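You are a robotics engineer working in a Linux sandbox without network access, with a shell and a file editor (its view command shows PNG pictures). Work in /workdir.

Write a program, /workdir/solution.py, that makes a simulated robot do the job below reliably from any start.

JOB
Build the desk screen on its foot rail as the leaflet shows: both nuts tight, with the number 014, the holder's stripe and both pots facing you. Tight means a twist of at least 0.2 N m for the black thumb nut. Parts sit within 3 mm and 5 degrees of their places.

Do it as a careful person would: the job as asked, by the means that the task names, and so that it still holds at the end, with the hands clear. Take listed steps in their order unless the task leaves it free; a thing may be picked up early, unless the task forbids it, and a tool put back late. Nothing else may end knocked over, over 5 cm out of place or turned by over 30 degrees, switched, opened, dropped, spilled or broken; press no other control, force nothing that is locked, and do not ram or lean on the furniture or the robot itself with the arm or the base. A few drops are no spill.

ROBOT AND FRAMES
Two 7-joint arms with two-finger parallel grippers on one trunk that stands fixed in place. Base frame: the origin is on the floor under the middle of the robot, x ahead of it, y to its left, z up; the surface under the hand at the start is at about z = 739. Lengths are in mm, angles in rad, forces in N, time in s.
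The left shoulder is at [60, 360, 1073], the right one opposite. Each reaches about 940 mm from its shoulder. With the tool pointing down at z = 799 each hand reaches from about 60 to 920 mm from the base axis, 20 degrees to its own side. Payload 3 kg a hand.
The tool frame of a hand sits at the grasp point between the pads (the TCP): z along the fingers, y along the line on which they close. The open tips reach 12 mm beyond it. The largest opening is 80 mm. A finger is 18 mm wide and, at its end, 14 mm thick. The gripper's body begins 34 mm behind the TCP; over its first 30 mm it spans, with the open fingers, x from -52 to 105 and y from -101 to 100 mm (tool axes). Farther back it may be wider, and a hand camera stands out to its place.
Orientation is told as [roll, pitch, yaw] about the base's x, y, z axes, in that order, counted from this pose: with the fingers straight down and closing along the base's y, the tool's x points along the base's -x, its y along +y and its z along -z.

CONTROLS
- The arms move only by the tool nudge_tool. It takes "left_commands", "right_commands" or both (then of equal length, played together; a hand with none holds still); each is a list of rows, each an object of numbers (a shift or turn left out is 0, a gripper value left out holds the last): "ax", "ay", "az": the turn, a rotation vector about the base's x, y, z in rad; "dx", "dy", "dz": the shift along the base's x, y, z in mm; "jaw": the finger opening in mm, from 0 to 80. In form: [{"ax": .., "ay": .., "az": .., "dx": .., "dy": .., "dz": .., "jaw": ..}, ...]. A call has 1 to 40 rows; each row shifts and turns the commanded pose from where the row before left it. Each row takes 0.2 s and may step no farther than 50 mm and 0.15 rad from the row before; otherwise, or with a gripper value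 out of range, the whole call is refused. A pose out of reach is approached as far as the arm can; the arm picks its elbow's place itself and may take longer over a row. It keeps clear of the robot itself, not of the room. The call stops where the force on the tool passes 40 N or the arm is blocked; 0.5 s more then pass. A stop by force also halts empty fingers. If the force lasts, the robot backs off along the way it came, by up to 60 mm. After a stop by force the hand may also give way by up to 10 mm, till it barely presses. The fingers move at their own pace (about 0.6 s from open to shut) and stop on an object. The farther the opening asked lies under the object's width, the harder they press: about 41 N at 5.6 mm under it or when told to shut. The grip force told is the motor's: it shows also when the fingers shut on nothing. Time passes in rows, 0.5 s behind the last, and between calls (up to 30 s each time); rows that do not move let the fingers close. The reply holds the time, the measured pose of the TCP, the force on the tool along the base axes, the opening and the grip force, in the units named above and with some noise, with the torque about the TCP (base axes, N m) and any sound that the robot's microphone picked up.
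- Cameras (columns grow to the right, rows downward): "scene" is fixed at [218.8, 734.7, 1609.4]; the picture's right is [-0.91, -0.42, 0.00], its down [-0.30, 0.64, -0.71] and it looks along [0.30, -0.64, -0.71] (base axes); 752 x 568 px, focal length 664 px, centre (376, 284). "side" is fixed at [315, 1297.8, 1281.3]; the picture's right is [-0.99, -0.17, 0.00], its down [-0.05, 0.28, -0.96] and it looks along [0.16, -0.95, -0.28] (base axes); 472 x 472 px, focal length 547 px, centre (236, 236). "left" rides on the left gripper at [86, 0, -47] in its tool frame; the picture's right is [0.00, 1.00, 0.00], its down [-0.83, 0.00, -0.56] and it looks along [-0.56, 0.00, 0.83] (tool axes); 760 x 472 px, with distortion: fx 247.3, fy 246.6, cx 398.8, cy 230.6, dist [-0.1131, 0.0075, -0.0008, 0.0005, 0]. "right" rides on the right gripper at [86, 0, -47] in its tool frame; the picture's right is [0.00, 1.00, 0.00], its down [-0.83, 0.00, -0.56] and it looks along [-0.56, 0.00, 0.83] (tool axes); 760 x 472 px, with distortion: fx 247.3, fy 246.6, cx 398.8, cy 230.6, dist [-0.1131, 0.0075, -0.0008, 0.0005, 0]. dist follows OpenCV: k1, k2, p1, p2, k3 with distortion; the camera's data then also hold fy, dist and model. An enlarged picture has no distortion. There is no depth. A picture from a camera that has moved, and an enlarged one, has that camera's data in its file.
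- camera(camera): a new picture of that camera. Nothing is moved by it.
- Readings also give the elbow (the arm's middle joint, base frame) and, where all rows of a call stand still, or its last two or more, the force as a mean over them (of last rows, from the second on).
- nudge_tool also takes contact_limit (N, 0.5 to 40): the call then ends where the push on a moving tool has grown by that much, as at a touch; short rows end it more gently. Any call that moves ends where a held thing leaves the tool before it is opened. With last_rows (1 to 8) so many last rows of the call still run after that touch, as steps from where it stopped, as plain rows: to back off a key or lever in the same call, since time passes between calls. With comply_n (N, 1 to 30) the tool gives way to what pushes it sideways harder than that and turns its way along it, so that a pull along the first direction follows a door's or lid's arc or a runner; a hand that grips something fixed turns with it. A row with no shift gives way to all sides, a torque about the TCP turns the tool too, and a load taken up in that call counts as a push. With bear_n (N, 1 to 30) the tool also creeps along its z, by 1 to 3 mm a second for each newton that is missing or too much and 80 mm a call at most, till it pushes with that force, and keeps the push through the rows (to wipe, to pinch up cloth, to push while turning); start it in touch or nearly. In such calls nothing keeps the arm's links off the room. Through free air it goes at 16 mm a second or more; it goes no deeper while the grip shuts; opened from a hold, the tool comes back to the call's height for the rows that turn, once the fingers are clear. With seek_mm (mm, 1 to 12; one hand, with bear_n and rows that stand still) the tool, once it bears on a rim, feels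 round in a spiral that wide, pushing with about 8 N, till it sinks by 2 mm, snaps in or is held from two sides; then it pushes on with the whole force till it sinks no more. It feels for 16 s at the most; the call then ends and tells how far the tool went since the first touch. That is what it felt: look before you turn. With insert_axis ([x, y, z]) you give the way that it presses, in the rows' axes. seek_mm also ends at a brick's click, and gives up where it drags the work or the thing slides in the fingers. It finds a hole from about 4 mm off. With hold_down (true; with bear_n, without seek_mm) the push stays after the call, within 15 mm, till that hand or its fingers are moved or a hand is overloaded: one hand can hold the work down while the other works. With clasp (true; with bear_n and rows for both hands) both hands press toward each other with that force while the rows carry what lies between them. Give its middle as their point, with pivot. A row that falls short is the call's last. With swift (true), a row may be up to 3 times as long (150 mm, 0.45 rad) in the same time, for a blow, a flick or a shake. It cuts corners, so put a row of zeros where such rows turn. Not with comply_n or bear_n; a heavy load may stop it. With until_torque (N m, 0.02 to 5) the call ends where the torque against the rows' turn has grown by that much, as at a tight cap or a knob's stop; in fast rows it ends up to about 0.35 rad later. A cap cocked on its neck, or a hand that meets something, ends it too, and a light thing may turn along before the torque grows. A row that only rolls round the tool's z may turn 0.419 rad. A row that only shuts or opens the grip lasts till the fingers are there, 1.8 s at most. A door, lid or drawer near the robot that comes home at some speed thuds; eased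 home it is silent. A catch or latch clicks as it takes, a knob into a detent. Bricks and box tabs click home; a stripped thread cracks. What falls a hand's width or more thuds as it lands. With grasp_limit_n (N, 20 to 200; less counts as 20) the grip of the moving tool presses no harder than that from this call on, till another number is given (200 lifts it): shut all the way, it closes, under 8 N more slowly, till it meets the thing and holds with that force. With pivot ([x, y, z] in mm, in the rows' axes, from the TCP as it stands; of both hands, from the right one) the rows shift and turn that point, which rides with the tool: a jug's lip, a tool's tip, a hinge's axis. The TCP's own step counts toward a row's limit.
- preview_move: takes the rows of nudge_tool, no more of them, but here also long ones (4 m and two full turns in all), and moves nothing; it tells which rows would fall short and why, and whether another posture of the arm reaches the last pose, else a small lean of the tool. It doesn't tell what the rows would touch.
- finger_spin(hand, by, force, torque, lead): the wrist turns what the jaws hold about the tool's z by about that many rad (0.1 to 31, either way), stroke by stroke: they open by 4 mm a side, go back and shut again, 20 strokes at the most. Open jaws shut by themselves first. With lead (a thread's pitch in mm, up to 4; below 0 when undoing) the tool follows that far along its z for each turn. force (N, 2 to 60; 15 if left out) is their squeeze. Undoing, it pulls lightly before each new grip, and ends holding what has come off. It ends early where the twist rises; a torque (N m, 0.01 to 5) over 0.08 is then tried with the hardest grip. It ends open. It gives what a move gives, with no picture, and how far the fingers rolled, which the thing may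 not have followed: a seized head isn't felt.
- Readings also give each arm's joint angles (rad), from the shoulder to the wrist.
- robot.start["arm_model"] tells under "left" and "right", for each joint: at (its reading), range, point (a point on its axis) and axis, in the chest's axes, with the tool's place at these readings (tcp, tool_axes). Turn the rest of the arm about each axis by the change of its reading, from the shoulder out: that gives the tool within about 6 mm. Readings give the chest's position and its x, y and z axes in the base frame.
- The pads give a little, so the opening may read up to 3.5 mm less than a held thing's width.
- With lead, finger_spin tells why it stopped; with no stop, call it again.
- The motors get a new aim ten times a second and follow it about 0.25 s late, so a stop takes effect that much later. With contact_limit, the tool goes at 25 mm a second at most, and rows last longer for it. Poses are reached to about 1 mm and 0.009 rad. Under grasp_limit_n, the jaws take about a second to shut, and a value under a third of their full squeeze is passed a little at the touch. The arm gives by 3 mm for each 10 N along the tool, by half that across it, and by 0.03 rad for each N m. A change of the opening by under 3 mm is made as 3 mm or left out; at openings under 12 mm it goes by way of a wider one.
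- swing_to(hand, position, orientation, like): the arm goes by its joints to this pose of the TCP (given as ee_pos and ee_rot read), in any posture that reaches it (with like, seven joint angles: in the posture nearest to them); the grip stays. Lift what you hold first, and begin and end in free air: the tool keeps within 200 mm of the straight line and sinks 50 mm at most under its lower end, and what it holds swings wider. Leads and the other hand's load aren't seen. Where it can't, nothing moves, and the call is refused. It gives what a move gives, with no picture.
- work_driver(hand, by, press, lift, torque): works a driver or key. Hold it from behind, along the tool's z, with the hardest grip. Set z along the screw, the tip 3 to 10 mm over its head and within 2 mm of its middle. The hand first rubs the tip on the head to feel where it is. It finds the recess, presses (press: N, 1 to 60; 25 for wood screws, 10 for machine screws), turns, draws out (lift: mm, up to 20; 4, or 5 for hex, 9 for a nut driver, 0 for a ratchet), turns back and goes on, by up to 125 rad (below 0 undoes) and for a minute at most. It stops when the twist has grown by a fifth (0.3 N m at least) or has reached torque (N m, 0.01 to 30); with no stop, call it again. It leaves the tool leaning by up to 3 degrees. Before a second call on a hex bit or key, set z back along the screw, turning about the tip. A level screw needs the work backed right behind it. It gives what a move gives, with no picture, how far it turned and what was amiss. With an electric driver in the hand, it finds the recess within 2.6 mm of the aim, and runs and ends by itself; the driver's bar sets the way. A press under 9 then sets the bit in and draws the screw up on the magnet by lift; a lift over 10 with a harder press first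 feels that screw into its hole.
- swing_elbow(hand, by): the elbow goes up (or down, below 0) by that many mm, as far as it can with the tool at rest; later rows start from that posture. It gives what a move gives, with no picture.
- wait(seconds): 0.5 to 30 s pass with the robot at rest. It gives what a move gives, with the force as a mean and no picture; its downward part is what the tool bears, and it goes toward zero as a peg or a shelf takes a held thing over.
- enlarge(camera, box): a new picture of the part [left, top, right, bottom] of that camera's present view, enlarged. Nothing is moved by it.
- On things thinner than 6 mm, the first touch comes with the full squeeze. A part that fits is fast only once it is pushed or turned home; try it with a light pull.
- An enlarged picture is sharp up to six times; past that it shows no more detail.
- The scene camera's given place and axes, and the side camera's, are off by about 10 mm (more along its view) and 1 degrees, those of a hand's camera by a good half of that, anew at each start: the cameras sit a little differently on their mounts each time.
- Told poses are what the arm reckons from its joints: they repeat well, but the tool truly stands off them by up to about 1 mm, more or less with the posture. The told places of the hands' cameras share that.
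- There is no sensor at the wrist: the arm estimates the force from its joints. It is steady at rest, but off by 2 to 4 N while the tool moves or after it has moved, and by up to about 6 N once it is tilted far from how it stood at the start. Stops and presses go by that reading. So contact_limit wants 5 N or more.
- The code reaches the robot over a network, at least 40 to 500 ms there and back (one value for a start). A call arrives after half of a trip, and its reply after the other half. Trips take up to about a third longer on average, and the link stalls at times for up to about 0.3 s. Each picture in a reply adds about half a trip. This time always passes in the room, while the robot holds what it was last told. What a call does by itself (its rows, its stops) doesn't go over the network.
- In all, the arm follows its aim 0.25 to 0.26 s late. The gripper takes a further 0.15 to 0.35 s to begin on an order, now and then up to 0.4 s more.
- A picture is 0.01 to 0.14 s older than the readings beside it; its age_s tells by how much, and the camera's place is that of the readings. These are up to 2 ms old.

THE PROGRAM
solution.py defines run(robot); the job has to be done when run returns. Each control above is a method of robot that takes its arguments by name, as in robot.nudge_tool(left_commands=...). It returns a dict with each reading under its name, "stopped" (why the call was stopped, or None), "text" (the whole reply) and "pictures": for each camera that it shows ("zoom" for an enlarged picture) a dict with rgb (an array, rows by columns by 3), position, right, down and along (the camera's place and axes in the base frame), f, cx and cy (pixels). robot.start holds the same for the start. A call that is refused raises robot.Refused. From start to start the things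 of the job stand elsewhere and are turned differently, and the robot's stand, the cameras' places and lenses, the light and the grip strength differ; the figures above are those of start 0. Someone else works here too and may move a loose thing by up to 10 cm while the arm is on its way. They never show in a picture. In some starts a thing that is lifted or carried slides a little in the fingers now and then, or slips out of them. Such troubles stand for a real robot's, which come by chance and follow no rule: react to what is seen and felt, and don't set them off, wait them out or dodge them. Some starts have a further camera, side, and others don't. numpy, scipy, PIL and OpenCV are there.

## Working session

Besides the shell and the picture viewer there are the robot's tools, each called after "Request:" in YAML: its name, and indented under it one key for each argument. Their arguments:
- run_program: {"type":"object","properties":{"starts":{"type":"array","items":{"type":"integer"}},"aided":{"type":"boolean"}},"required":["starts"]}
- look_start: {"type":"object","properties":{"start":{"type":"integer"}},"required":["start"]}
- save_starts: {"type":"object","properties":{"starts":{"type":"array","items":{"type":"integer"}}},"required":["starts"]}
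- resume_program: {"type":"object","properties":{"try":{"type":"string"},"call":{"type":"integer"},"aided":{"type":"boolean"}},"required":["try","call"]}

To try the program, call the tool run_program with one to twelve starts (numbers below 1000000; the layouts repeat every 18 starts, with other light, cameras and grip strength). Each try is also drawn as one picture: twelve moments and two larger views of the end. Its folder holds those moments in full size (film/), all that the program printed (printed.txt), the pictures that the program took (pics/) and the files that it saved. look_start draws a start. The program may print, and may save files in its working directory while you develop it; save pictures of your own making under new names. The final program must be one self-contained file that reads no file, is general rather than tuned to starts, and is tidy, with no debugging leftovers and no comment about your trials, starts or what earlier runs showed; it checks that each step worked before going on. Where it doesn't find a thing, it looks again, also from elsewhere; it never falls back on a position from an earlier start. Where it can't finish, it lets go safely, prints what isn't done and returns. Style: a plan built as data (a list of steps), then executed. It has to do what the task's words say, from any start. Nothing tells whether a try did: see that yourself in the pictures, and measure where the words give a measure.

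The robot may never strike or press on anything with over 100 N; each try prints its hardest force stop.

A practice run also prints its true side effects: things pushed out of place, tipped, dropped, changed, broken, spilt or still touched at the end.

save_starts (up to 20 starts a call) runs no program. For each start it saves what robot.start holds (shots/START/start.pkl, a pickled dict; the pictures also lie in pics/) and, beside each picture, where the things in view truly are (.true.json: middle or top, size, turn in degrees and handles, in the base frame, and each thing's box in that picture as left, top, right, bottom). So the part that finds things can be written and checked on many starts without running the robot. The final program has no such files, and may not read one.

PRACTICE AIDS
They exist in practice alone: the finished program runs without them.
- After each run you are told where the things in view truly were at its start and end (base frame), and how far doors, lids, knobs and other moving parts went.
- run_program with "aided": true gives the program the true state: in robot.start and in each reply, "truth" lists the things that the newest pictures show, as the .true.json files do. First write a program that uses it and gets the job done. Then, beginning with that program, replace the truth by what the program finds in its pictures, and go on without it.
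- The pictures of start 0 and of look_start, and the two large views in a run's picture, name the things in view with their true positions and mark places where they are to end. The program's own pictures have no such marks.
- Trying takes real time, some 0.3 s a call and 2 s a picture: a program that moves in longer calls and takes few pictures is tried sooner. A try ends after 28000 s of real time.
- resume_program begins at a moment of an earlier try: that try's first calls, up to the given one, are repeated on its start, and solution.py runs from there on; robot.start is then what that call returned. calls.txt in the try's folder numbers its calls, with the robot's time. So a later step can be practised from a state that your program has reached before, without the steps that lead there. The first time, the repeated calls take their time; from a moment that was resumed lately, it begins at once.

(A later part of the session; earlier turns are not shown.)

```bash
cd /workdir; cat dev/src/40_* dev/src/25_* dev/src/27_*; cat dev/hooks.py; cat dev/lg
```

```text
# ---------------------------------------------------------------- the arms

def finger_lines(opening):
    """The edges of both fingers that the hand's camera sees."""
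    lines = np.array([((8.27, 8.2, 10.03), (8.17, 0, 9.98)), ((8.57, 9.3, 8.63), (8.67, 9.3, -5.62)),
                      ((8.92, 7.9, -5.97), (-8.68, 8.1, -5.73)), ((-8.68, 8.1, -5.73), (-8.78, 0, -5.43)),
                      ((-8.78, 0, -5.43), (-9.05, 0, 0.57)), ((8.77, 14.1, 8.78), (8.92, 14.15, -5.62)),
                      ((9.22, 15, -5.67), (9.57, 24.6, -20.72)), ((8.92, 7.9, -5.97), (9.58, 17.4, -21.72)),
                      ((9.18, 15.9, -22.42), (9.18, 12.5, -22.47)), ((10.38, 11.7, -22.51), (10.2, 11.35, -28.16)),
                      ((9.97, 25.25, -21.12), (10.01, 25.35, -30.22))]) + opening / 2 * Y
    return Wire(np.concatenate([lines, lines * (1, -1, 1)]))


class Chain:
    """An arm's kinematics, for many postures at once."""

    EASY = np.array([0, -0.1, 0, 2.0, 0, 1.2, -0.8])

    def __init__(self, model, chest, tool):
        self.rest, self.limits = np.array(model["at"]), np.array(model["range"])
        self.points, self.axes, self.tool = np.array(model["point"]) + chest, unit(model["axis"]), tool
        self.skew = np.cross(np.eye(3), self.axes[:, None])
        self.shoulder = self.points[0]

    def forward(self, joints):
        """The tool's poses, and the points and axes of the joints."""
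        count = len(joints)
        R, p = np.tile(np.eye(3), (count, 1, 1)), np.zeros((count, 3))
        change = (joints - self.rest)[..., None, None]
        turns = np.eye(3) + np.sin(change) * self.skew + (1 - np.cos(change)) * (self.skew @ self.skew)
        points, axes = np.zeros((2, count, 7, 3))
        for k in range(7):
            points[:, k], axes[:, k] = R @ self.points[k] + p, R @ self.axes[k]
            R = R @ turns[:, k]
            p = points[:, k] - R @ self.points[k]
        tools = np.tile(np.eye(4), (count, 1, 1))
        tools[:, :3, :3], tools[:, :3, 3] = R, p
        return tools @ self.tool, points, axes

    def solve(self, goals, joints, rounds, easy=None):
        """Postures for the goals, by least motion from the given ones or drawn toward the posture easy.

        Also tells how much room each has (rad) to the joints' limits and to a straight arm; below 0 it fails.
        """
        for remaining in range(rounds, -1, -1):
            tools, points, axes = self.forward(joints)
            error = np.c_[(goals[:, :3, 3] - tools[:, :3, 3]) / 300,
                          rotvec(goals[:, :3, :3] @ tools[:, :3, :3].transpose(0, 2, 1))]
            if remaining:
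                J = np.concatenate([np.cross(axes, tools[:, None, :3, 3] - points) / 300, axes], 2).transpose(0, 2, 1)
                pull = np.zeros_like(joints)
                if easy is not None and remaining > 4:
                    tight = joints - np.clip(joints, self.limits[:, 0] + 0.6, self.limits[:, 1] - 0.6)
                    pull = 0.25 * (easy - joints) * (1, 0.3, 1, 0, 0.5, 0, 0) - 0.8 * tight
                rest = error[..., None] - J @ pull[..., None]
                step = pull + (J.transpose(0, 2, 1) @ np.linalg.solve(J @ J.transpose(0, 2, 1) + 2e-3 * np.eye(6), rest))[..., 0]
                step /= np.maximum(1, np.abs(step).max(1, keepdims=True) / 0.5)
                joints = np.clip(joints + step, *self.limits.T)
        room = np.minimum(joints - self.limits[:, 0], self.limits[:, 1] - joints).min(1)
        room = np.minimum(room, joints[:, 3] - 0.55)
        return joints, np.where(np.linalg.norm(error, axis=1) < 0.012, room, -1.0)

    def reach(self, goals):
        """Easy postures for the goals, and the room in each."""
        wrists = goals[:, :3, 3] - 207 * goals[:, :3, 2] - self.shoulder
        joints, room = np.tile(self.EASY, (len(goals), 1)), np.full(len(goals), -1.0)
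        joints[:, 0] = self.axes[0, 2] * np.arctan2(wrists[:, 1], wrists[:, 0])
        near = np.linalg.norm(wrists, axis=1) < 815
        if near.any():
            joints[near], room[near] = self.solve(goals[near], joints[near], 20, joints[near])
        return joints, room

    def link_boxes(self, joints):
        """The wrist, the forearm's bulge, the forearm and the upper arm, for each posture."""
        tools, points, axes = self.forward(joints)
        flange, wrist, elbow = tools[:, :3, 3] - 207 * tools[:, :3, 2], points[:, 5], points[:, 3]
        inward = axes[:, 4] * np.sign((axes[:, 4] * (elbow - wrist)).sum(1, keepdims=True))
        bulge = wrist + 38 * axes[:, 5]
        first, last = np.stack([flange, bulge, wrist, elbow], 1), np.stack([wrist, bulge + 150 * inward, elbow, points[:, 1]], 1)
        along = unit(last - first)
        side = unit(np.cross(along, np.stack([tools[:, :3, 2], axes[:, 5], axes[:, 3], axes[:, 3]], 1)))
        half = np.zeros(along.shape) + [(50, 65, 70), (55, 62, 95), (55, 75, 75), (65, 75, 75)]
        half[..., 0] += np.linalg.norm(last - first, axis=-1) / 2
        return Boxes((first + last) / 2, np.stack([along, side, np.cross(along, side)], -1), half)


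def steps_along(start, path, stride, swing):
    """Poses from start through the path's corners, at most stride (mm) and swing (rad) apart."""
    poses = []
    for a, b in zip([start, *path], path):
        distance, angle = apart(a, b)
        count = max(1, int(np.ceil(max(distance / stride, angle / swing))))
        poses += [between(a, b, (k + 1) / count) for k in range(count)]
    return poses


class Hand:
    """One arm with its gripper and its camera."""

    def __init__(self, robot, name):
        self.robot, self.name = robot, name
        self.side = 1 if name == "left" else -1
        self.load = self.grip = self.grasp = None  # the part it holds, the grip's number, the tool's pose in the part's frame
        self.read(robot.start)
        self.aim, self.jaw = self.pose, OPEN
        self.chain = Chain(robot.start["arm_model"][name], robot.start["chest position"], self.pose)
        self.lens = robot.start["pictures"][name]
        self.told_mount = self.mount = inverse(self.pose) @ self.told_camera(self.lens)
        self.calibrated = False
        self.parking = pose((400, 480 * self.side, 1160), pointing(0.4 * self.side))

    @property
    def gripper(self):
        return hand_boxes(self.width).at(self.pose)

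    @property
    def boxes(self):
        return Boxes.join([self.gripper, self.chain.link_boxes(self.joints[None])])

    def read(self, reply):
        def reading(key):
            return np.array(reply[f"{self.name}_{key}"], float)
        self.pose = pose(reading("ee_pos"), Rotation.from_euler("xyz", reading("ee_rot")).as_matrix() @ DOWN)
        self.joints, self.width = reading("joint angles"), float(reading("gripper_width"))
        self.force, self.torque = reading("ft_force"), reading("torque")
        self.stopped, self.text = reply["stopped"], reply["text"]
        if self.load:
            self.load.pose = self.pose @ inverse(self.grasp)

    def rows(self, poses):
        rows = []
        for a, b in zip([self.aim, *poses], poses):
            step = np.r_[b[:3, 3] - a[:3, 3], rotvec(b[:3, :3] @ a[:3, :3].T)]
            rows.append(dict(zip(("dx", "dy", "dz", "ax", "ay", "az"), step.tolist())))
        return rows

    def play(self, poses, jaw=None, **options):
        """Plays one row for each pose. False if it was stopped."""
        for first in range(0, len(poses), 40):
            rows = self.rows(poses[first:first + 40])
            if jaw is not None:
                rows[0]["jaw"] = self.jaw = float(np.clip(jaw, 0, OPEN))
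            self.read(self.robot.nudge_tool(**{f"{self.name}_commands": rows}, **options))
            self.aim = poses[first:first + 40][-1]
            gives_way = "bear_n" in options or "comply_n" in options
            distance, angle = apart(self.pose, self.aim)
            if not (self.stopped or gives_way) and (distance > 12 or angle > 0.08):
                self.stopped = "fell short"
            if self.stopped or gives_way:
                self.aim = self.pose
            if self.stopped:
                return False
        return True

    def move(self, *path, stride=48.0, swing=0.145, **options):
        return self.play(steps_along(self.aim, path, stride, swing), **options)

    def set_jaw(self, opening, **options):
        return self.play([self.aim], jaw=opening, **options)

    def use(self, control, **arguments):
        """Calls one of the controls that move the arm by themselves."""
        self.read(getattr(self.robot, control)(hand=self.name, **arguments))
        self.aim = self.pose

    def steady_torque(self):
        """The mean torque at rest."""
        return np.mean([self.robot.wait(seconds=1.0)[f"{self.name}_torque"] for _ in range(6)], axis=0)

    def swing(self, goal, joints):
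        """Goes by the joints to the goal, in that posture."""
        try:
            self.use("swing_to", position=goal[:3, 3].tolist(), like=joints.tolist(),
                     orientation=Rotation.from_matrix(goal[:3, :3] @ DOWN).as_euler("xyz").tolist())
        except self.robot.Refused:
            self.move(goal)

    @staticmethod
    def told_camera(picture):
        left, _, right = np.linalg.svd(np.column_stack([picture[key] for key in ("right", "down", "along")]))
        return pose(picture["position"], left @ right)

    def pixels(self, points, tool):
        """Where points show in the camera's whole picture when the tool is there."""
        local = apply(inverse(tool @ self.mount), points)
        flat = local[:, :2] / np.maximum(local[:, 2:], 0.3 * np.linalg.norm(local, axis=1, keepdims=True))
        r2 = (flat ** 2).sum(1, keepdims=True)
        k1, k2 = self.lens["dist"][:2]
        return flat * (1 + k1 * r2 + k2 * r2 ** 2) * self.lens["f"] + (self.lens["cx"], self.lens["cy"])

    def snap(self, box):
        picture = self.robot.enlarge(camera=self.name, box=[int(v) for v in box])["pictures"]["zoom"]
        self.pose = self.told_camera(picture) @ inverse(self.told_mount)
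        own = hand_boxes(self.width)[:8].grown(1.0).at(self.pose)
        return View(picture, self.pose @ self.mount, self.pose, own, int(self.name == "right"))

    def look(self, points, border=20.0):
        """An enlarged view that takes in the points and a border (mm) round them."""
        points = np.concatenate([points + k * border * way for way in (X, Y, Z) for k in SIDES])
        size = np.array(self.lens["rgb"].shape[1::-1])
        pixels = np.clip(self.pixels(points, self.pose), 0, size)
        extent = size * np.clip((np.ptp(pixels, axis=0) / size).max(), 1 / 6, 0.7)
        corner = np.clip((pixels.min(0) + pixels.max(0) - extent) / 2, 0, size - extent)
        return self.snap(np.r_[corner, corner + extent])

    def calibrate(self):
        """Finds how the camera truly sits on the hand, from the open fingers in its view."""
        if self.calibrated:
            return
        fingers = finger_lines(OPEN)
        ends = apply(self.pose, fingers.edges[:, :3])
        views = [self.look(half, 14) for half in np.split(ends, 2)]
        for view in views:
            view.screens, tool = Boxes(), view.tool
        shifts = np.array(list(itertools.product(np.arange(-14, 15, 3.5), np.arange(-14, 15, 3.5), np.arange(-30, 31, 5))))
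        shifts = shifts[np.argsort(np.linalg.norm(shifts * (1, 1, 0.5), axis=1))] @ views[0].camera[:3, :3].T
        best = Fit(tool)
        for batch in np.array_split(shifts, 12):
            fits = [fit_pose(fingers, tool, views, 2.5, (12, 12, 12, 0.001, 0.001, 0.001), start=shifted(tool, shift))
                    for shift in batch]
            fits = [fit_pose(fingers, tool, views, 1.5, (12, 12, 12, 0.02, 0.01, 0.02), start=fit.pose)
                    for fit in sorted(fits, key=lambda fit: -fit.support)[:4]]
            best = max(best, *fits, key=lambda fit: fit.support)
            if best.support > 0.8:
                break
        if best.support > 0.65:
            self.mount, self.calibrated = inverse(best.pose) @ tool @ self.mount, True


def move_together(goals):
    """Moves both hands straight to their goals at once."""
    count = max(len(steps_along(hand.aim, [goal], 48, 0.145)) for hand, goal in goals.items())
    commands = {f"{hand.name}_commands":
                hand.rows([between(hand.aim, goal, min(1, (k + 1) / count)) for k in range(count + 1)])
                for hand, goal in goals.items()}
    reply = next(iter(goals)).robot.nudge_tool(**commands)
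    for hand, goal in goals.items():
        hand.read(reply)
        hand.aim = hand.pose if hand.stopped else goal
# ---------------------------------------------------------------- the parts, in mm at the usual size
# A part's x runs along the screen to the robot's right, its y away from the robot, its z up from its underside.

RAIL_TOP, SPIGOT_X, SPIGOT_TOP = 15.6, 205.5, 56.0
POST_TOP, STUD_TOP, PANEL_TOP, POCKET_RAIL_TOP, TOP_RAIL_TOP = 222.3, 248.0, 95.2, 30.0, 14.0
POCKET_X, POCKET_TOP, PEG_X, PEG_LENGTH, HOLDER_TOP, SLOT_FLOOR = 100.2, 22.1, 40.0, 11.0, 16.0, 3.5
TILES = {"tile 0": (-40.1, 17.8), "tile 1": (-1.1, 12.8), "tile 4": (40.0, 19.8)}  # the slot's x, half the width
POTS = {"caddy": (-POCKET_X, 38.0, ORANGE), "cup": (POCKET_X, 75.0, GREEN)}
HOOK = 24.0  # how far a pot's hook reaches down from its rim
FIGURES = {"tile 0": [(-8.2, 23, -8.2, 41), (8.2, 23, 8.2, 41), (-3.5, 18.1, 3.5, 18.1), (-3.5, 45.8, 3.5, 45.8)],
           "tile 1": [(2.2, 15.5, 2.2, 44), (-7, 39.8, 0, 45.3)],
           "tile 4": [(5.7, 15.6, 5.7, 42), (-9, 24.7, 14, 24.7), (-9.5, 27.8, 3, 43)]}  # strokes: x, z to x, z
MARKED = ("holder", *TILES)  # only a mark tells their front from their back
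SIDES = (-1, 1)
STANDS = ("post board", "tile stand", "holder rest")
LONG = ("panel", "top rail", "pocket rail", "post")
FACES = (Z, Y, -Y, -Z, X, -X)
RESTS = {"post": (Z, X, Y), "panel": (Z, Y), "pocket rail": (Z, -Z, -Y), "top rail": (Z, Y), "nut": (Z, -Z, X),
         "post board": (Z,), "tile stand": (Z,), "holder rest": (Z, Y)}  # what can be up, if not any of the faces


def ring(x, z, radius):
    angles = np.linspace(0, 2 * np.pi, 12, endpoint=False)
    return np.c_[x + radius * np.cos(angles), radius * np.sin(angles), np.full(12, z)]


def shape_of(kind, size):
    """The shape of a kind of part, for a kit of that relative size."""
    def pot(top, colour):
        return dict(blocks=[((-28, -21.8, 0), (28, 21.8, top), (1, 1, 4.7), colour),
                            ((-10, 21.8, top - 4), (10, 30, top), 0, colour),
                            ((-9.7, 26.8, top - HOOK), (9.7, 29.8, top - 4), 0.6, colour)],
                    cuts=[((-25.3, -19.3, 3), (25.3, 19.3, top))])

    def stroke(x0, z0, x1, z1):
        a, b = np.array([(x0, -3 / size, z0), (x1, -3 / size, z1)])
        side = 1.9 * unit(np.cross(b - a, Y))
        return np.array([a - side, b - side, b + side, a + side]), -Y, GREY

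    stripe = np.array([(-55.3, -11.9, 4.2), (55.3, -11.9, 4.2), (55.3, -11.9, 9.7), (-55.3, -11.9, 9.7)])
< truncated lines 280-389 >
...s, swept=0.0):
    """The gripper's boxes at many poses and openings, drawn out backward by swept."""
    shut = hand_boxes(0)
    boxes = Boxes(shut.middle - swept / 2 * Z, shut.axes, shut.half + swept / 2 * Z).at(tools)
    spread = np.multiply.outer(np.broadcast_to(openings, len(tools)) / 2, np.sign(shut.middle[:, 1]))
    boxes.middle += (spread[..., None] * tools[:, None, :3, 1]).reshape(-1, 3)
    return boxes


def pinches(kind, size):
    """Where the pads can take a kind of part: (closing axis, width, the points between the pads, cost, the
    number of directions round that axis from which the hand may come)."""
    if kind == "post":
        spots = [z * Z for z in (214, 217, 195, 150, 110, 60, 15)]
        return [(Y, 24, spots, 0, 16), (X, 32, spots[2:], 0.6, 16)]
    if kind == "nut":
        turns = [turn(k * np.pi / 18 * Z) for k in range(18)]
        return ([(x, 27, [12 * Z], 0, 16) for x, _, _ in turns[::3]] + [(Z, 16, [8 * Z], 1, 16)]
                + [(x, 27, [z * Z + k * 3 * y for z in (12, 18) for k in SIDES], 1.5, 1) for x, y, _ in turns])
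    if kind in TILES:
        spots = [z * Z for z in (40, 26, 12)]
        return [(Y, 6 / size, spots, 0, 16), (X, 2 * TILES[kind][1], spots, 1, 16)]
    if kind in POTS:
        z = POTS[kind][1] - 10
        return [(X, 56, [(0, -9, z)], 0, 64), (X, 56, [(0, 0, z)], 0, 16), (Y, 52, [(0, 4, z)], 0.6, 16),
                (Y, 2.7, [(0, -20.55, z)], 1.5, 16), (X, 2.7, [(k * 26.65, 0, z) for k in SIDES], 1.5, 16)]
    width, height, z, places = {"panel": (12.1, PANEL_TOP, 77, (45, 90, 160)), "holder": (23.8, HOLDER_TOP, 8, (22, 56)),
                                "pocket rail": (12, POCKET_RAIL_TOP, 19, (35, 68, 150)),
                                "top rail": (26.2, TOP_RAIL_TOP, 7, (45, 90, 160))}[kind]
    spots = [(x, 0, z) for x in (0, *places, *-np.array(places))]
    return [(Y, width, spots, 0, 16)] + [(Z, height, [(x, 0, height / 2) for x, _, _ in spots], 0.3, 16)] * (height < 60)


class Grips:
    """The ways to hold a part: the tool's poses in its frame, the widths between the pads and what each costs."""

    PAD, PAD_AHEAD = 9.0, 3.0  # half a pad's side, and how far its middle lies beyond the TCP

    def __init__(self, kind, shape, size):
        rows, half = [], shape.boxes.half[0]
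        deepest = half - np.clip(0.4 * half, 1.2, 3.5) * (kind != "nut")
        for axis, width, spots, cost, count in pinches(kind, size):
            angles = np.linspace(-np.pi, np.pi, count, endpoint=False)
            for spot, angle, side in itertools.product(size * np.array(spots), angles, SIDES):
                way = turn(angle * axis) @ (X if axis[2] else Z)
                toward = np.sign(way) * (np.abs(way) > 0.6)
                tip = (spot - shape.middle) * toward + self.PAD * (abs(np.cos(angle)) + abs(np.sin(angle)))
                spot = spot - toward * np.maximum(tip - deepest, 0)
                rows.append((pose(spot - self.PAD_AHEAD * way, frame(way, side * axis)), size * width, cost))
        tools, widths, costs = map(np.array, zip(*rows))
        pad = np.mgrid[-8:9:2, 0:1, -8:9:2].reshape(3, -1).T + self.PAD_AHEAD * Z
        borne = np.min([[shape.filled(apply(tool, pad + k * (width / 2 - 0.8) * Y)).mean() for k in SIDES]
                        for tool, width in zip(tools, widths)], axis=1)
        keep = (borne > 0.15) & [self._clears(shape, tool, width) for tool, width in zip(tools, widths)]
        self.tools, self.widths, self.costs = tools[keep], widths[keep], (costs + 1.5 * (1 - borne) ** 2)[keep]

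    @staticmethod
    def _clears(shape, tool, width):
        hand = hand_boxes(width + 2)
        fingers = hand.middle[:FINGERS, None] + hand.half[:FINGERS, None] * np.mgrid[-1:1:5j, -1:1:3j, -1:1:5j].reshape(3, -1).T
        return not shape.filled(apply(tool, fingers.reshape(-1, 3))).any() and hand[FINGERS:].at(tool).gaps(shape.boxes).min() > 2


def like_poses(kind, T):
    """The poses in which a part looks and fits as it does in that one."""
    count = 12 if kind == "nut" else 2 if kind in ("post", "panel", "top rail") else 1
    return np.array([T @ pose(R=turn(2 * np.pi * k / count * Z)) for k in range(count)])
# dev hooks: logging and overlays
import time, pickle, os, traceback
np.set_printoptions(precision=1,suppress=True,linewidth=220)
_log=open('log.txt','w'); _state=dict(n=0,t=0.0,calls=0,t0=time.time(),views=[],b=None)
_print=print
def log(*a): _print('[%4.0f c%d]'%(_state['t'],_state['calls']),*a,file=_log,flush=True)
def print(*a): log('PRINT',*a); _print(*a)
def _delta(A,B):
    D=inverse(A)@B; return np.r_[D[:3,3],rotvec(D[:3,:3])*1000]
_NAMES={'post':'grooved post','panel':'cloth panel','nut':'black thumb nut','holder':'blue number holder','tile 0':'figure zero tile','tile 1':'figure one tile','tile 4':'figure four tile','cup':'green pen cup','caddy':'orange clip caddy'}
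def _err(p,T=None):
    T=p.pose if T is None else T; tr=[t for v in _state['views'][-3:] for t in getattr(v,'truth',None) or [] if t['name']==_NAMES.get(p.kind,p.kind) and 'centre' in t]
    if T is None or not tr: return ''
    c=apply(T,p.shape.hull.middle[0]); t=min(tr[::-1],key=lambda t:np.linalg.norm(c-t['centre'])//60)
    tilt=np.degrees(np.arccos(np.clip(T[2,2],-1,1))); yaw=np.degrees(np.arctan2(T[1,0],T[0,0])); per=180 if p.kind in ('post','panel','top rail') else 360
    dy=0 if p.kind=='nut' or abs(T[2,0])>.9 else (yaw-t['yaw']+per/2)%per-per/2; e=np.r_[c-t['centre'],dy,tilt-t['tilt']]
    return ('err' if np.abs(e).max()<2.6 else 'ERR')+'(%.1f %.1f %.1f|%.0f %.0f)'%tuple(e)
def _overlay(views,items,tag):
    ims=[]
    for v in views:
        im=np.clip(v.rgb[...,::-1]*1.4,0,255).astype(np.uint8).copy()
        for k,(shape,T) in enumerate(items):
            if T is None: continue
            q,_,seen=shape.outline(apply(inverse(T),v.eye),shape.edges); Q=apply(T,q[seen]); Q=Q[~v.screens.hide(v.eye,Q)]
            px,d=v.project(Q)
            for u,w in px[v.shows(px,d)]: cv2.circle(im,(int(u*16),int(w*16)),8,[(255,255,0),(255,0,255),(0,0,255)][k%3],-1,cv2.LINE_AA,4)
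        ims.append(cv2.resize(im,(760,472)))
    if not ims: return ''
    ims+=[0*ims[0]]*(-len(ims)%min(3,len(ims)))
    name='o%03d_%s.jpg'%(_state['n'],tag.replace(' ','')); _state['n']+=1
    cv2.imwrite(name,np.vstack([np.hstack(ims[i:i+3]) for i in range(0,len(ims),3)])); 
    b=_state['b']
    pickle.dump(dict(views=[dict(rgb=cv2.imencode('.jpg',v.rgb,[1,95,cv2.IMWRITE_JPEG_SAMPLING_FACTOR,cv2.IMWRITE_JPEG_SAMPLING_FACTOR_444])[1],f=v.f,centre=v.centre,camera=getattr(v,'camera0',v.camera),tool=v.tool,hand=v.hand,truth=getattr(v,'truth',None),screens=(v.screens.middle,v.screens.axes,v.screens.half)) for v in views],world=_state.get('before'),after=_world(b)),open(name[:-4]+'.pkl','wb'))
    return name[:4]
def _world(b):
    w=b.world
    return dict(size=w.size,table=w.table,greys=w.greys,leaf=(w.leaflets.middle,w.leaflets.axes,w.leaflets.half),parts=[(p.kind,p.pose,p.merit,p.fixed) for p in w.parts],
      hands=[(h.mount,h.pose,w.parts.index(h.load) if h.load else None,h.grip,h.grasp,h.jaw,h.joints,h.width) for h in b.hands])
def _wrap(cls,name):
    def deco(f):
        old=getattr(cls,name); setattr(cls,name,lambda *a,**k:f(old,*a,**k))
    return deco
class _Robot:
    def __init__(s,r): s.r=r; s.start=r.start; s.Refused=r.Refused
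    def __getattr__(s,k):
        def call(**a):
            _state['calls']+=1
            try: out=getattr(s.r,k)(**a)
            except s.Refused as e: log('REFUSED',k,str(e)[:200]); raise
            if out.get('truth'): _state['truth']=out['truth']
            t=_state['t']; _state['t']=out.get('t',t)
            if k=='swing_to':
                e=np.abs(np.array(out[a['hand']+'_joint angles'])-a['like']).max()
                if e>0.12 or VERB: log('   swing',a['hand'],'dt %.1f err %.2f'%(_state['t']-t,e))
            extra=[l for l in out['text'].split('\n') if l and not l.startswith(('left_','right_','chest','t:','stopped','hardest','stops so','left joints','right joints','truth'))] if k not in('enlarge','camera','wait') else []
            if out.get('stopped') or extra:
                h='left' if 'left_commands' in a or a.get('hand')=='left' else 'right'
                log('   stop',k,h,str(out.get('stopped'))[:90],'F',np.array(out[h+'_ft_force']),'M',np.array(out[h+'_torque'])*1000,'w',out[h+'_gripper_width'],' '.join(extra)[:200])
            return out
        return call
VERB=False
_search_pose=search_pose
def search_pose(shape,T,views,*a,**k):
    f=_search_pose(shape,T,views,*a,**k); _state['fit']=f; _state['fitviews']=views
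    log('   search merit %.2f n %d'%(f.merit,f.samples),_delta(T@pose(shape.middle),f.pose@pose(shape.middle)),'sd',np.sqrt(np.diag(f.doubt))*[1,1,1,1e3,1e3,1e3],*[_err(p,f.pose) for p in _state['b'].world.parts if p.shape is shape][:1]); return f
@_wrap(Hand,'snap')
def _(old,s,box):
    v=old(s,box); v.camera0=v.camera; v.truth=_state.pop('truth',None); _state['views'].append(v); return v
@_wrap(Builder,'survey')
def _(old,s):
    _state['b']=s; _state['before']=_world(s); old(s); w=s.world
    n=_overlay([v for v in _state['views'] if v.f<460][-12:],[(p.shape,p.pose) for p in w.known],'survey'); _state['views']=[]
    log('survey',n,'size %.3f table %.1f'%(w.size,w.table),[h.calibrated for h in s.hands],' '.join('%s%s%.0f%s'%(p.kind[:2]+p.kind[-1],'!' if p.pose is None else ':',100*p.merit,'' if p.pose is None else p.middle[:2].round().astype(int)) for p in w.parts if not p.fixed))
@_wrap(Finder,'study')
def _(old,s,part,first,others):
    f=old(s,part,first,others); _state['studies'].append((f,part,first,s.survey)); return f
@_wrap(Builder,'inspect')
def _(old,s,*a):
    _state['before']=_world(s); _state['views']=[]; _state['studies']=[]; _state['shifts']=[]
    try: return old(s,*a)
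    finally:
        for _,g in itertools.groupby(_state['studies'],key=lambda x:id(x[3])):
            g=list(g); f,part,first,sv=max(g,key=lambda x:x[0].evidence); T=f.pose
            log('  confirm' if len(a)>1 else '  study',part.kind,'merit %.2f'%f.merit,*(['ev',*['%.0f'%x[0].evidence for x in g]] if len(g)>1 else []),_delta(first@pose(part.shape.middle),T@pose(part.shape.middle)),'low %.1f'%(lowest(part.shape,T)-sv.table),_err(part,T),_overlay(sv.views,[(part.shape,T)],'study '+part.kind))
@_wrap(View,'shift')
def _(old,s,step):
    _state['shifts'].append(step); return old(s,step)
@_wrap(Builder,'sight')
def _(old,s,hand,step=None):
    _state['before']=_world(s); _state['shifts']=[]; part=hand.load; r=-1
    try: r=old(s,hand,step); return r
    finally: log('  sight off %.1f'%r,_err(part),'shifts',*_state['shifts'],_overlay(_state['fitviews'],[(part.shape,_state['fit'].pose)]+[(p.shape,p.pose) for p in s.world.known if step and p.fixed and p.kind==step.seat],'sight '+part.kind))
@_wrap(Builder,'hangs_back')
def _(old,s,hand,step,before):
    _state['before']=_world(s); r=old(s,hand,step,before); log('  hangs_back %.1f'%r,_overlay([before]+_state['fitviews'],[(hand.load.shape,_state['fit'].pose)],'hang '+hand.load.kind)); return r
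@_wrap(Builder,'nut_height')
def _(old,s,hand,nut,*a):
    _state['before']=_world(s); r=-99
    try: r=old(s,hand,nut,*a); return r
    finally: log('  nut height %.1f'%r,_overlay(_state['fitviews'],[(nut.shape,_state['fit'].pose)],'height nut'))
@_wrap(Builder,'twist')
def _(old,s,hand):
    r=old(s,hand); log('  twist %.2f'%r); return r
@_wrap(Builder,'pick')
def _(old,s,c):
    _state['before']=_world(s); _state['fit']=None
    try: old(s,c)
    finally: log('  picked w %.1f'%c.hand.width,'F',c.hand.force,_overlay(_state['fitviews'],[(c.part.shape,_state['fit'].pose)],'pre '+c.part.kind) if _state['fit'] else '')
@_wrap(Builder,'bring')
def _(old,s,hand,goal,**k):
    part=hand.load; r=old(s,hand,goal,**k); log('   bring',r,_delta(goal,part.pose),'F',hand.force,'M',(hand.torque*1000).round()); return r
@_wrap(Builder,'slide_in')
def _(old,s,hand,step,goal):
    part=hand.load; r=old(s,hand,step,goal); log('  slide_in',r,_delta(goal,part.pose)); return r
@_wrap(Builder,'screw')
def _(old,s,hand,step,goal):
    part=hand.load
    try: return old(s,hand,step,goal)
    finally: log('  screwed: tcp over goal %.1f'%(hand.pose[2,3]-goal[2,3]),'M',hand.torque*1000)
@_wrap(Builder,'carry_out')
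def _(old,s,c,step):
    g=s.planner.grips(c.part); a,b=c.part.pose@g.tools[c.grip],c.goal@g.tools[c.grip]
    tilt=lambda T:np.degrees(np.arccos(np.clip(-T[2,2],-1,1)))
    log('CARRY %s: %s from %s %s w%.1f tilt %.0f>%.0f at %s cost %.1f %s'%(step.name,c.part.kind,c.part.middle.round(),c.hand.name,g.widths[c.grip],tilt(a),tilt(b),g.tools[c.grip][:3,3].round(),c.cost,'SEAT' if c.seats else 'to %s up %s'%(c.goal[:2,3].round(),c.goal[2,:3].round())))
    return old(s,c,step)
@_wrap(Builder,'next_move')
def _(old,s,step,tidy):
    pickle.dump((_world(s),s.world.bare if s.world.bare is None else np.packbits(s.world.bare)),open('state%d.pkl'%_state['calls'],'wb')); log('MOVE',step.name,'real %.0f cpu %.0f'%(time.time()-_state['t0'],time.process_time())); return old(s,step,tidy)
_run=run
STOP_AFTER=None; RESUME=None
def run(robot):
    robot=_Robot(robot)
    if STOP_AFTER: 
        old=Builder.perform; Builder.perform=lambda s,step: PLAN.index(step)<STOP_AFTER and old(s,step)
    if RESUME:
        name,call=RESUME; now=robot.start; robot.start=pickle.load(open(f'/workdir/runs/{name}/first.pkl','rb')); _state['calls']=call
        d,bare=pickle.load(open(f'/workdir/runs/{name}/state{call}.pkl','rb')); survey=Builder.survey
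        def restore(s):
            Builder.survey=survey; _state['b']=s; w=s.world; s.surveys=1
            w.size,w.table,w.greys,w.leaflets=d['size'],d['table'],d['greys'],Boxes(*d['leaf']); w.bare=np.unpackbits(bare)[:CELLS.prod()].reshape(CELLS)>0
            w.parts=[Part(k,shape_of(k,w.size),T,m,f) for k,T,m,f in d['parts']]; w.foot=w.parts[0]
            for h,(mount,_,load,grip,grasp,jaw,_,_) in zip(s.hands,d['hands']):
                h.read(now); h.aim,h.mount,h.calibrated,h.grip,h.grasp,h.jaw=h.pose,mount,True,grip,grasp,jaw; h.load=None if load is None else w.parts[load]
        Builder.survey=restore
    pickle.dump({k:({c:{**p,'rgb':np.zeros(p['rgb'].shape[:2]+(0,),np.uint8)} for c,p in v.items()} if k=='pictures' else v) for k,v in robot.start.items()},open('first.pkl','wb'))
    try: _run(robot)
    except Exception: log(traceback.format_exc()); _print('CRASH',traceback.format_exc()[-400:])
    log('END real %.0f cpu %.0f'%(time.time()-_state['t0'],time.process_time()))
    if _state['b']: pickle.dump(_world(_state['b']),open('final.pkl','wb'))
#!/bin/bash
# lg RUN from-pattern nlines [exclude] [width]
awk -v p="$2" '$0~p{f=1} f' /workdir/runs/$1*/log.txt | grep -v "${4:-bring\|swing\|search\|MOVE}" | sed 's/  */ /g; s/\[ /[/g; s/stop nudge_tool //; s/stopped in row//; s/(\(left\|right\) hand): the force on the tool changed by as much as was asked; the/touch/' | cut -c1-${5:-170} | head -$3
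```

```bash
cd /workdir; dev/lg 027_start26 "MOVE cup" 30; echo ------; dev/lg 027_start20 "MOVE cup" 30
```

```text
[2082 c990] study cup merit 0.39 [1. -0.8 1. -4.2 -4.3 2. ] low 0.7 err(-1.1 0.7 0.0|-0 0) o077
[2082 c990] CARRY cup: cup from [817. -310. 786.] right w55.3 tilt 0>0 at [0. -0. 67.] cost 9.7 to [475. -218.] up [0. 0. 1.]
[2102 c997] picked w 55.4 F [0.3 0.1 -1.1] o078
[2115 c1002] right  9 touch F [-1.7 1.6 -0.1] M [-410. -190. 150.] w 55.4 
[2130 c1011] study cup merit 0.40 [-0.8 0.2 0.8 1.8 -0.5 -3.5] low 0.7 err(-0.4 -0.3 -0.1|-1 0) o079
[2130 c1011] CARRY cup: cup from [474. -218. 786.] right w55.3 tilt 28>28 at [0. -10. 67.] cost 6.1 SEAT
[2144 c1019] picked w 55.4 F [-2.7 1.3 -0.7] o080
[2168 c1034] sight off 2.3 err(-1.1 -0.7 -0.1|0 0) shifts [-0.9 -0.2 0.2] [-0.8 -0.7 -0.3] [-0.6 -0. -1.4] o081
[2182 c1043] hangs_back -0.0 o082
[2185 c1045] slide_in True [-0.5 0.4 0.4 4.8 2.2 -2.9]
[2205 c1057] confirm cup merit 0.39 [-1.9 1.3 -1.7 69.1 4.1 6.8] low 57.9 err(-1.8 0.7 -1.2|0 -0) o083
[2216 c1065] confirm cup merit 0.45 [0.6 -0.1 -0. -10.7 20.3 -1.4] low 57.5 err(-1.9 0.1 -1.3|0 -0) o084
[2216 c1065] CARRY cup: cup from [642. -32. 844.] left w55.3 tilt 31>28 at [0. -10. 67.] cost 6.7 SEAT
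[2241 c1077] picked w 55.7 F [-3.6 -0.7 0.5] o085
[2259 c1091] sight off 3.8 err(-0.3 2.6 -1.2|0 0) shifts [0.4 0.5 -0.5] [-0.1 -0.6 -0.2] [0.5 -0.1 -0.9] o086
[2275 c1100] left  7 touch c F [-0.7 -0.7 2.8] M [-110. 250. -170.] w 55.4 
[2275 c1100] slide_in False [-0.1 1. 19.4 11.5 0.9 1.4]
[2293 c1113] sight off 0.7 err(-0.2 1.7 -1.0|1 0) shifts [0.3 0.4 -0.7] [-0.4 -0.3 -0.2] [0.5 -0.1 -1.1] o087
[2308 c1122] left  6 touch c F [-1.1 -0.4 2.1] M [-40. 230. -300.] w 55.4 
[2308 c1122] slide_in False [0.4 0.7 19.2 2.5 -2.7 4.7]
[2326 c1135] sight off 2.5 err(-1.0 -0.9 -1.5|1 -0) shifts [0.5 0.5 -0.6] [-0.2 -0.4 -0.1] [0.7 -0.1 -0.9] o088
[2342 c1144] left  6 touch c F [-0.4 0.6 2.5] M [50. 130. -110.] w 55.4 
[2342 c1144] slide_in False [-0.3 0.4 17.7 3.5 -2.4 5.8]
[2360 c1157] sight off 1.1 err(-1.6 -0.0 -0.6|0 1) shifts [0.5 0.4 -0.3] [-0.2 0.1 -0.3] [0.6 -0.1 -1.1] o089
[2376 c1167] hangs_back 0.0 o090
[2379 c1169] slide_in True [-0.2 0.6 -0.5 4.3 1.1 6.5]
[2396 c1181] confirm cup merit 0.43 [-1. 1.7 -1.7 75.8 15.4 0.8] low 57.5 err(-1.4 -0.3 -0.1|-0 0) o091
[2408 c1189] confirm cup merit 0.51 [0.2 -0.2 -0.8 -10.1 -13.4 9.3] low 57.3 err(-1.6 -0.5 -0.9|0 -0) o092
[2408 c1189] CARRY cup: cup from [642. -33. 844.] left w55.3 tilt 32>28 at [0. -10. 67.] cost 6.7 SEAT
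[2423 c1198] picked w 55.4 F [-4.6 -0.7 -0.2] o093
------
[2247 c951] study cup merit 0.43 [-1.2 0.1 0.6 1.4 4.8 2.6] low 0.5 err(-0.1 0.9 0.6|-0 0) o075
[2247 c951] CARRY cup: cup from [484. -507. 775.] right w51.6 tilt 34>34 at [0. -10. 62.] cost 6.7 SEAT
[2264 c959] picked w 51.9 F [-0.1 1.5 -1.7] o076
[2267 c961] PRINT cup: the right arm stopped: stopped (right hand): the held thing left the tool; the commanded pose is now the measured one
[2267 c961] CARRY cup: cup from [487. -479. 839.] right w51.6 tilt 26>34 at [0. -10. 62.] cost 7.6 SEAT
[2269 c962] PRINT cup: the cup has slipped out of the fingers
[2309 c988] survey o077 size 0.921 table 739.5 [True, True] cup:35[477 -411] pod:51[789 -183] tid:68[364 151] hot!17
[2331 c996] study cup merit 0.44 [-0.7 -0.5 -0.3 10.2 5.4 -4.7] low -0.3 err(-0.1 -0.1 0.0|-1 -0) o078
[2331 c996] CARRY cup: cup from [476. -412. 765.] right w51.6 tilt 13>67 at [0. -3. 61.] cost 10.2 SEAT
[2359 c1007] picked w 51.9 F [1.4 -0.1 -1.4] o079
[2385 c1023] sight off 1.2 err(0.0 0.6 -0.4|0 0) shifts [0.2 0. 0.1] [0.2 0.4 0.3] [-0.2 -0. -0. ] o080
[2400 c1032] hangs_back 0.1 o081
[2406 c1034] slide_in True [0.6 0.6 -0.3 7.8 -0.2 -3.2]
[2426 c1046] confirm cup merit 0.48 [-0.6 1.5 -1.6 78.5 5.2 -0.7] low 53.8 err(-0.8 0.5 -0.3|-1 1) o082
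[2440 c1053] confirm cup merit 0.52 [-0.1 -0. -0.1 5.2 0.2 1.9] low 53.7 err(-0.8 0.6 -0.3|-0 1) o083
[2440 c1053] CARRY cup: cup from [598. -58. 829.] left w51.6 tilt 39>34 at [0. -10. 62.] cost 7.8 SEAT
[2468 c1066] picked w 51.9 F [-3.9 -1.6 -1.3] o084
[2484 c1078] sight off 3.9 err(-0.4 1.1 -0.2|0 -0) shifts [-0.8 0.4 -0.9] [-1.3 0.7 0.1] [0. 1.2 -0.8] o085
[2500 c1087] left  7 touch c F [-0.9 -0.2 1.7] M [-90. -50. -10.] w 51.9 
[2500 c1088] hangs_back 0.0 o086
[2504 c1090] slide_in True [-0.1 0.5 -0.4 4.9 -1.1 3.6]
[2521 c1102] confirm cup merit 0.50 [1.3 1.9 -0.8 70.3 -22.2 2.5] low 54.3 err(-0.1 0.8 0.5|-0 0) o087
[2535 c1111] confirm cup merit 0.50 [0.1 -0. 0. -0.5 -3.3 -1.8] low 54.3 err(-0.1 0.7 0.5|-1 0) o088
[2535 c1111] CARRY cup: cup from [599. -60. 830.] left w51.6 tilt 38>34 at [0. -10. 62.] cost 7.8 SEAT
[2551 c1120] picked w 51.9 F [-3.9 -2.1 0.2] o089
[2568 c1132] sight off 5.0 err(-0.4 1.4 -0.5|0 0) shifts [-0.8 0.5 -0.9] [-1.3 0.7 0.2] [-0.3 0.6 -0.7] o090
[2582 c1141] hangs_back 0.0 o091
[2586 c1143] slide_in True [0.3 0.5 -0.2 5.4 -1. -1.8]
[2603 c1155] confirm cup merit 0.48 [1.5 0.9 -0.6 68.6 -19. 0.4] low 54.6 err(-1.0 0.4 0.7|-1 0) o092
[2616 c1163] confirm holder merit 0.69 [0.2 0. -0.3 -2.5 -1. -17.3] low 221.8 ERR(-0.7 -0.9 -0.1|0 3) o093
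```

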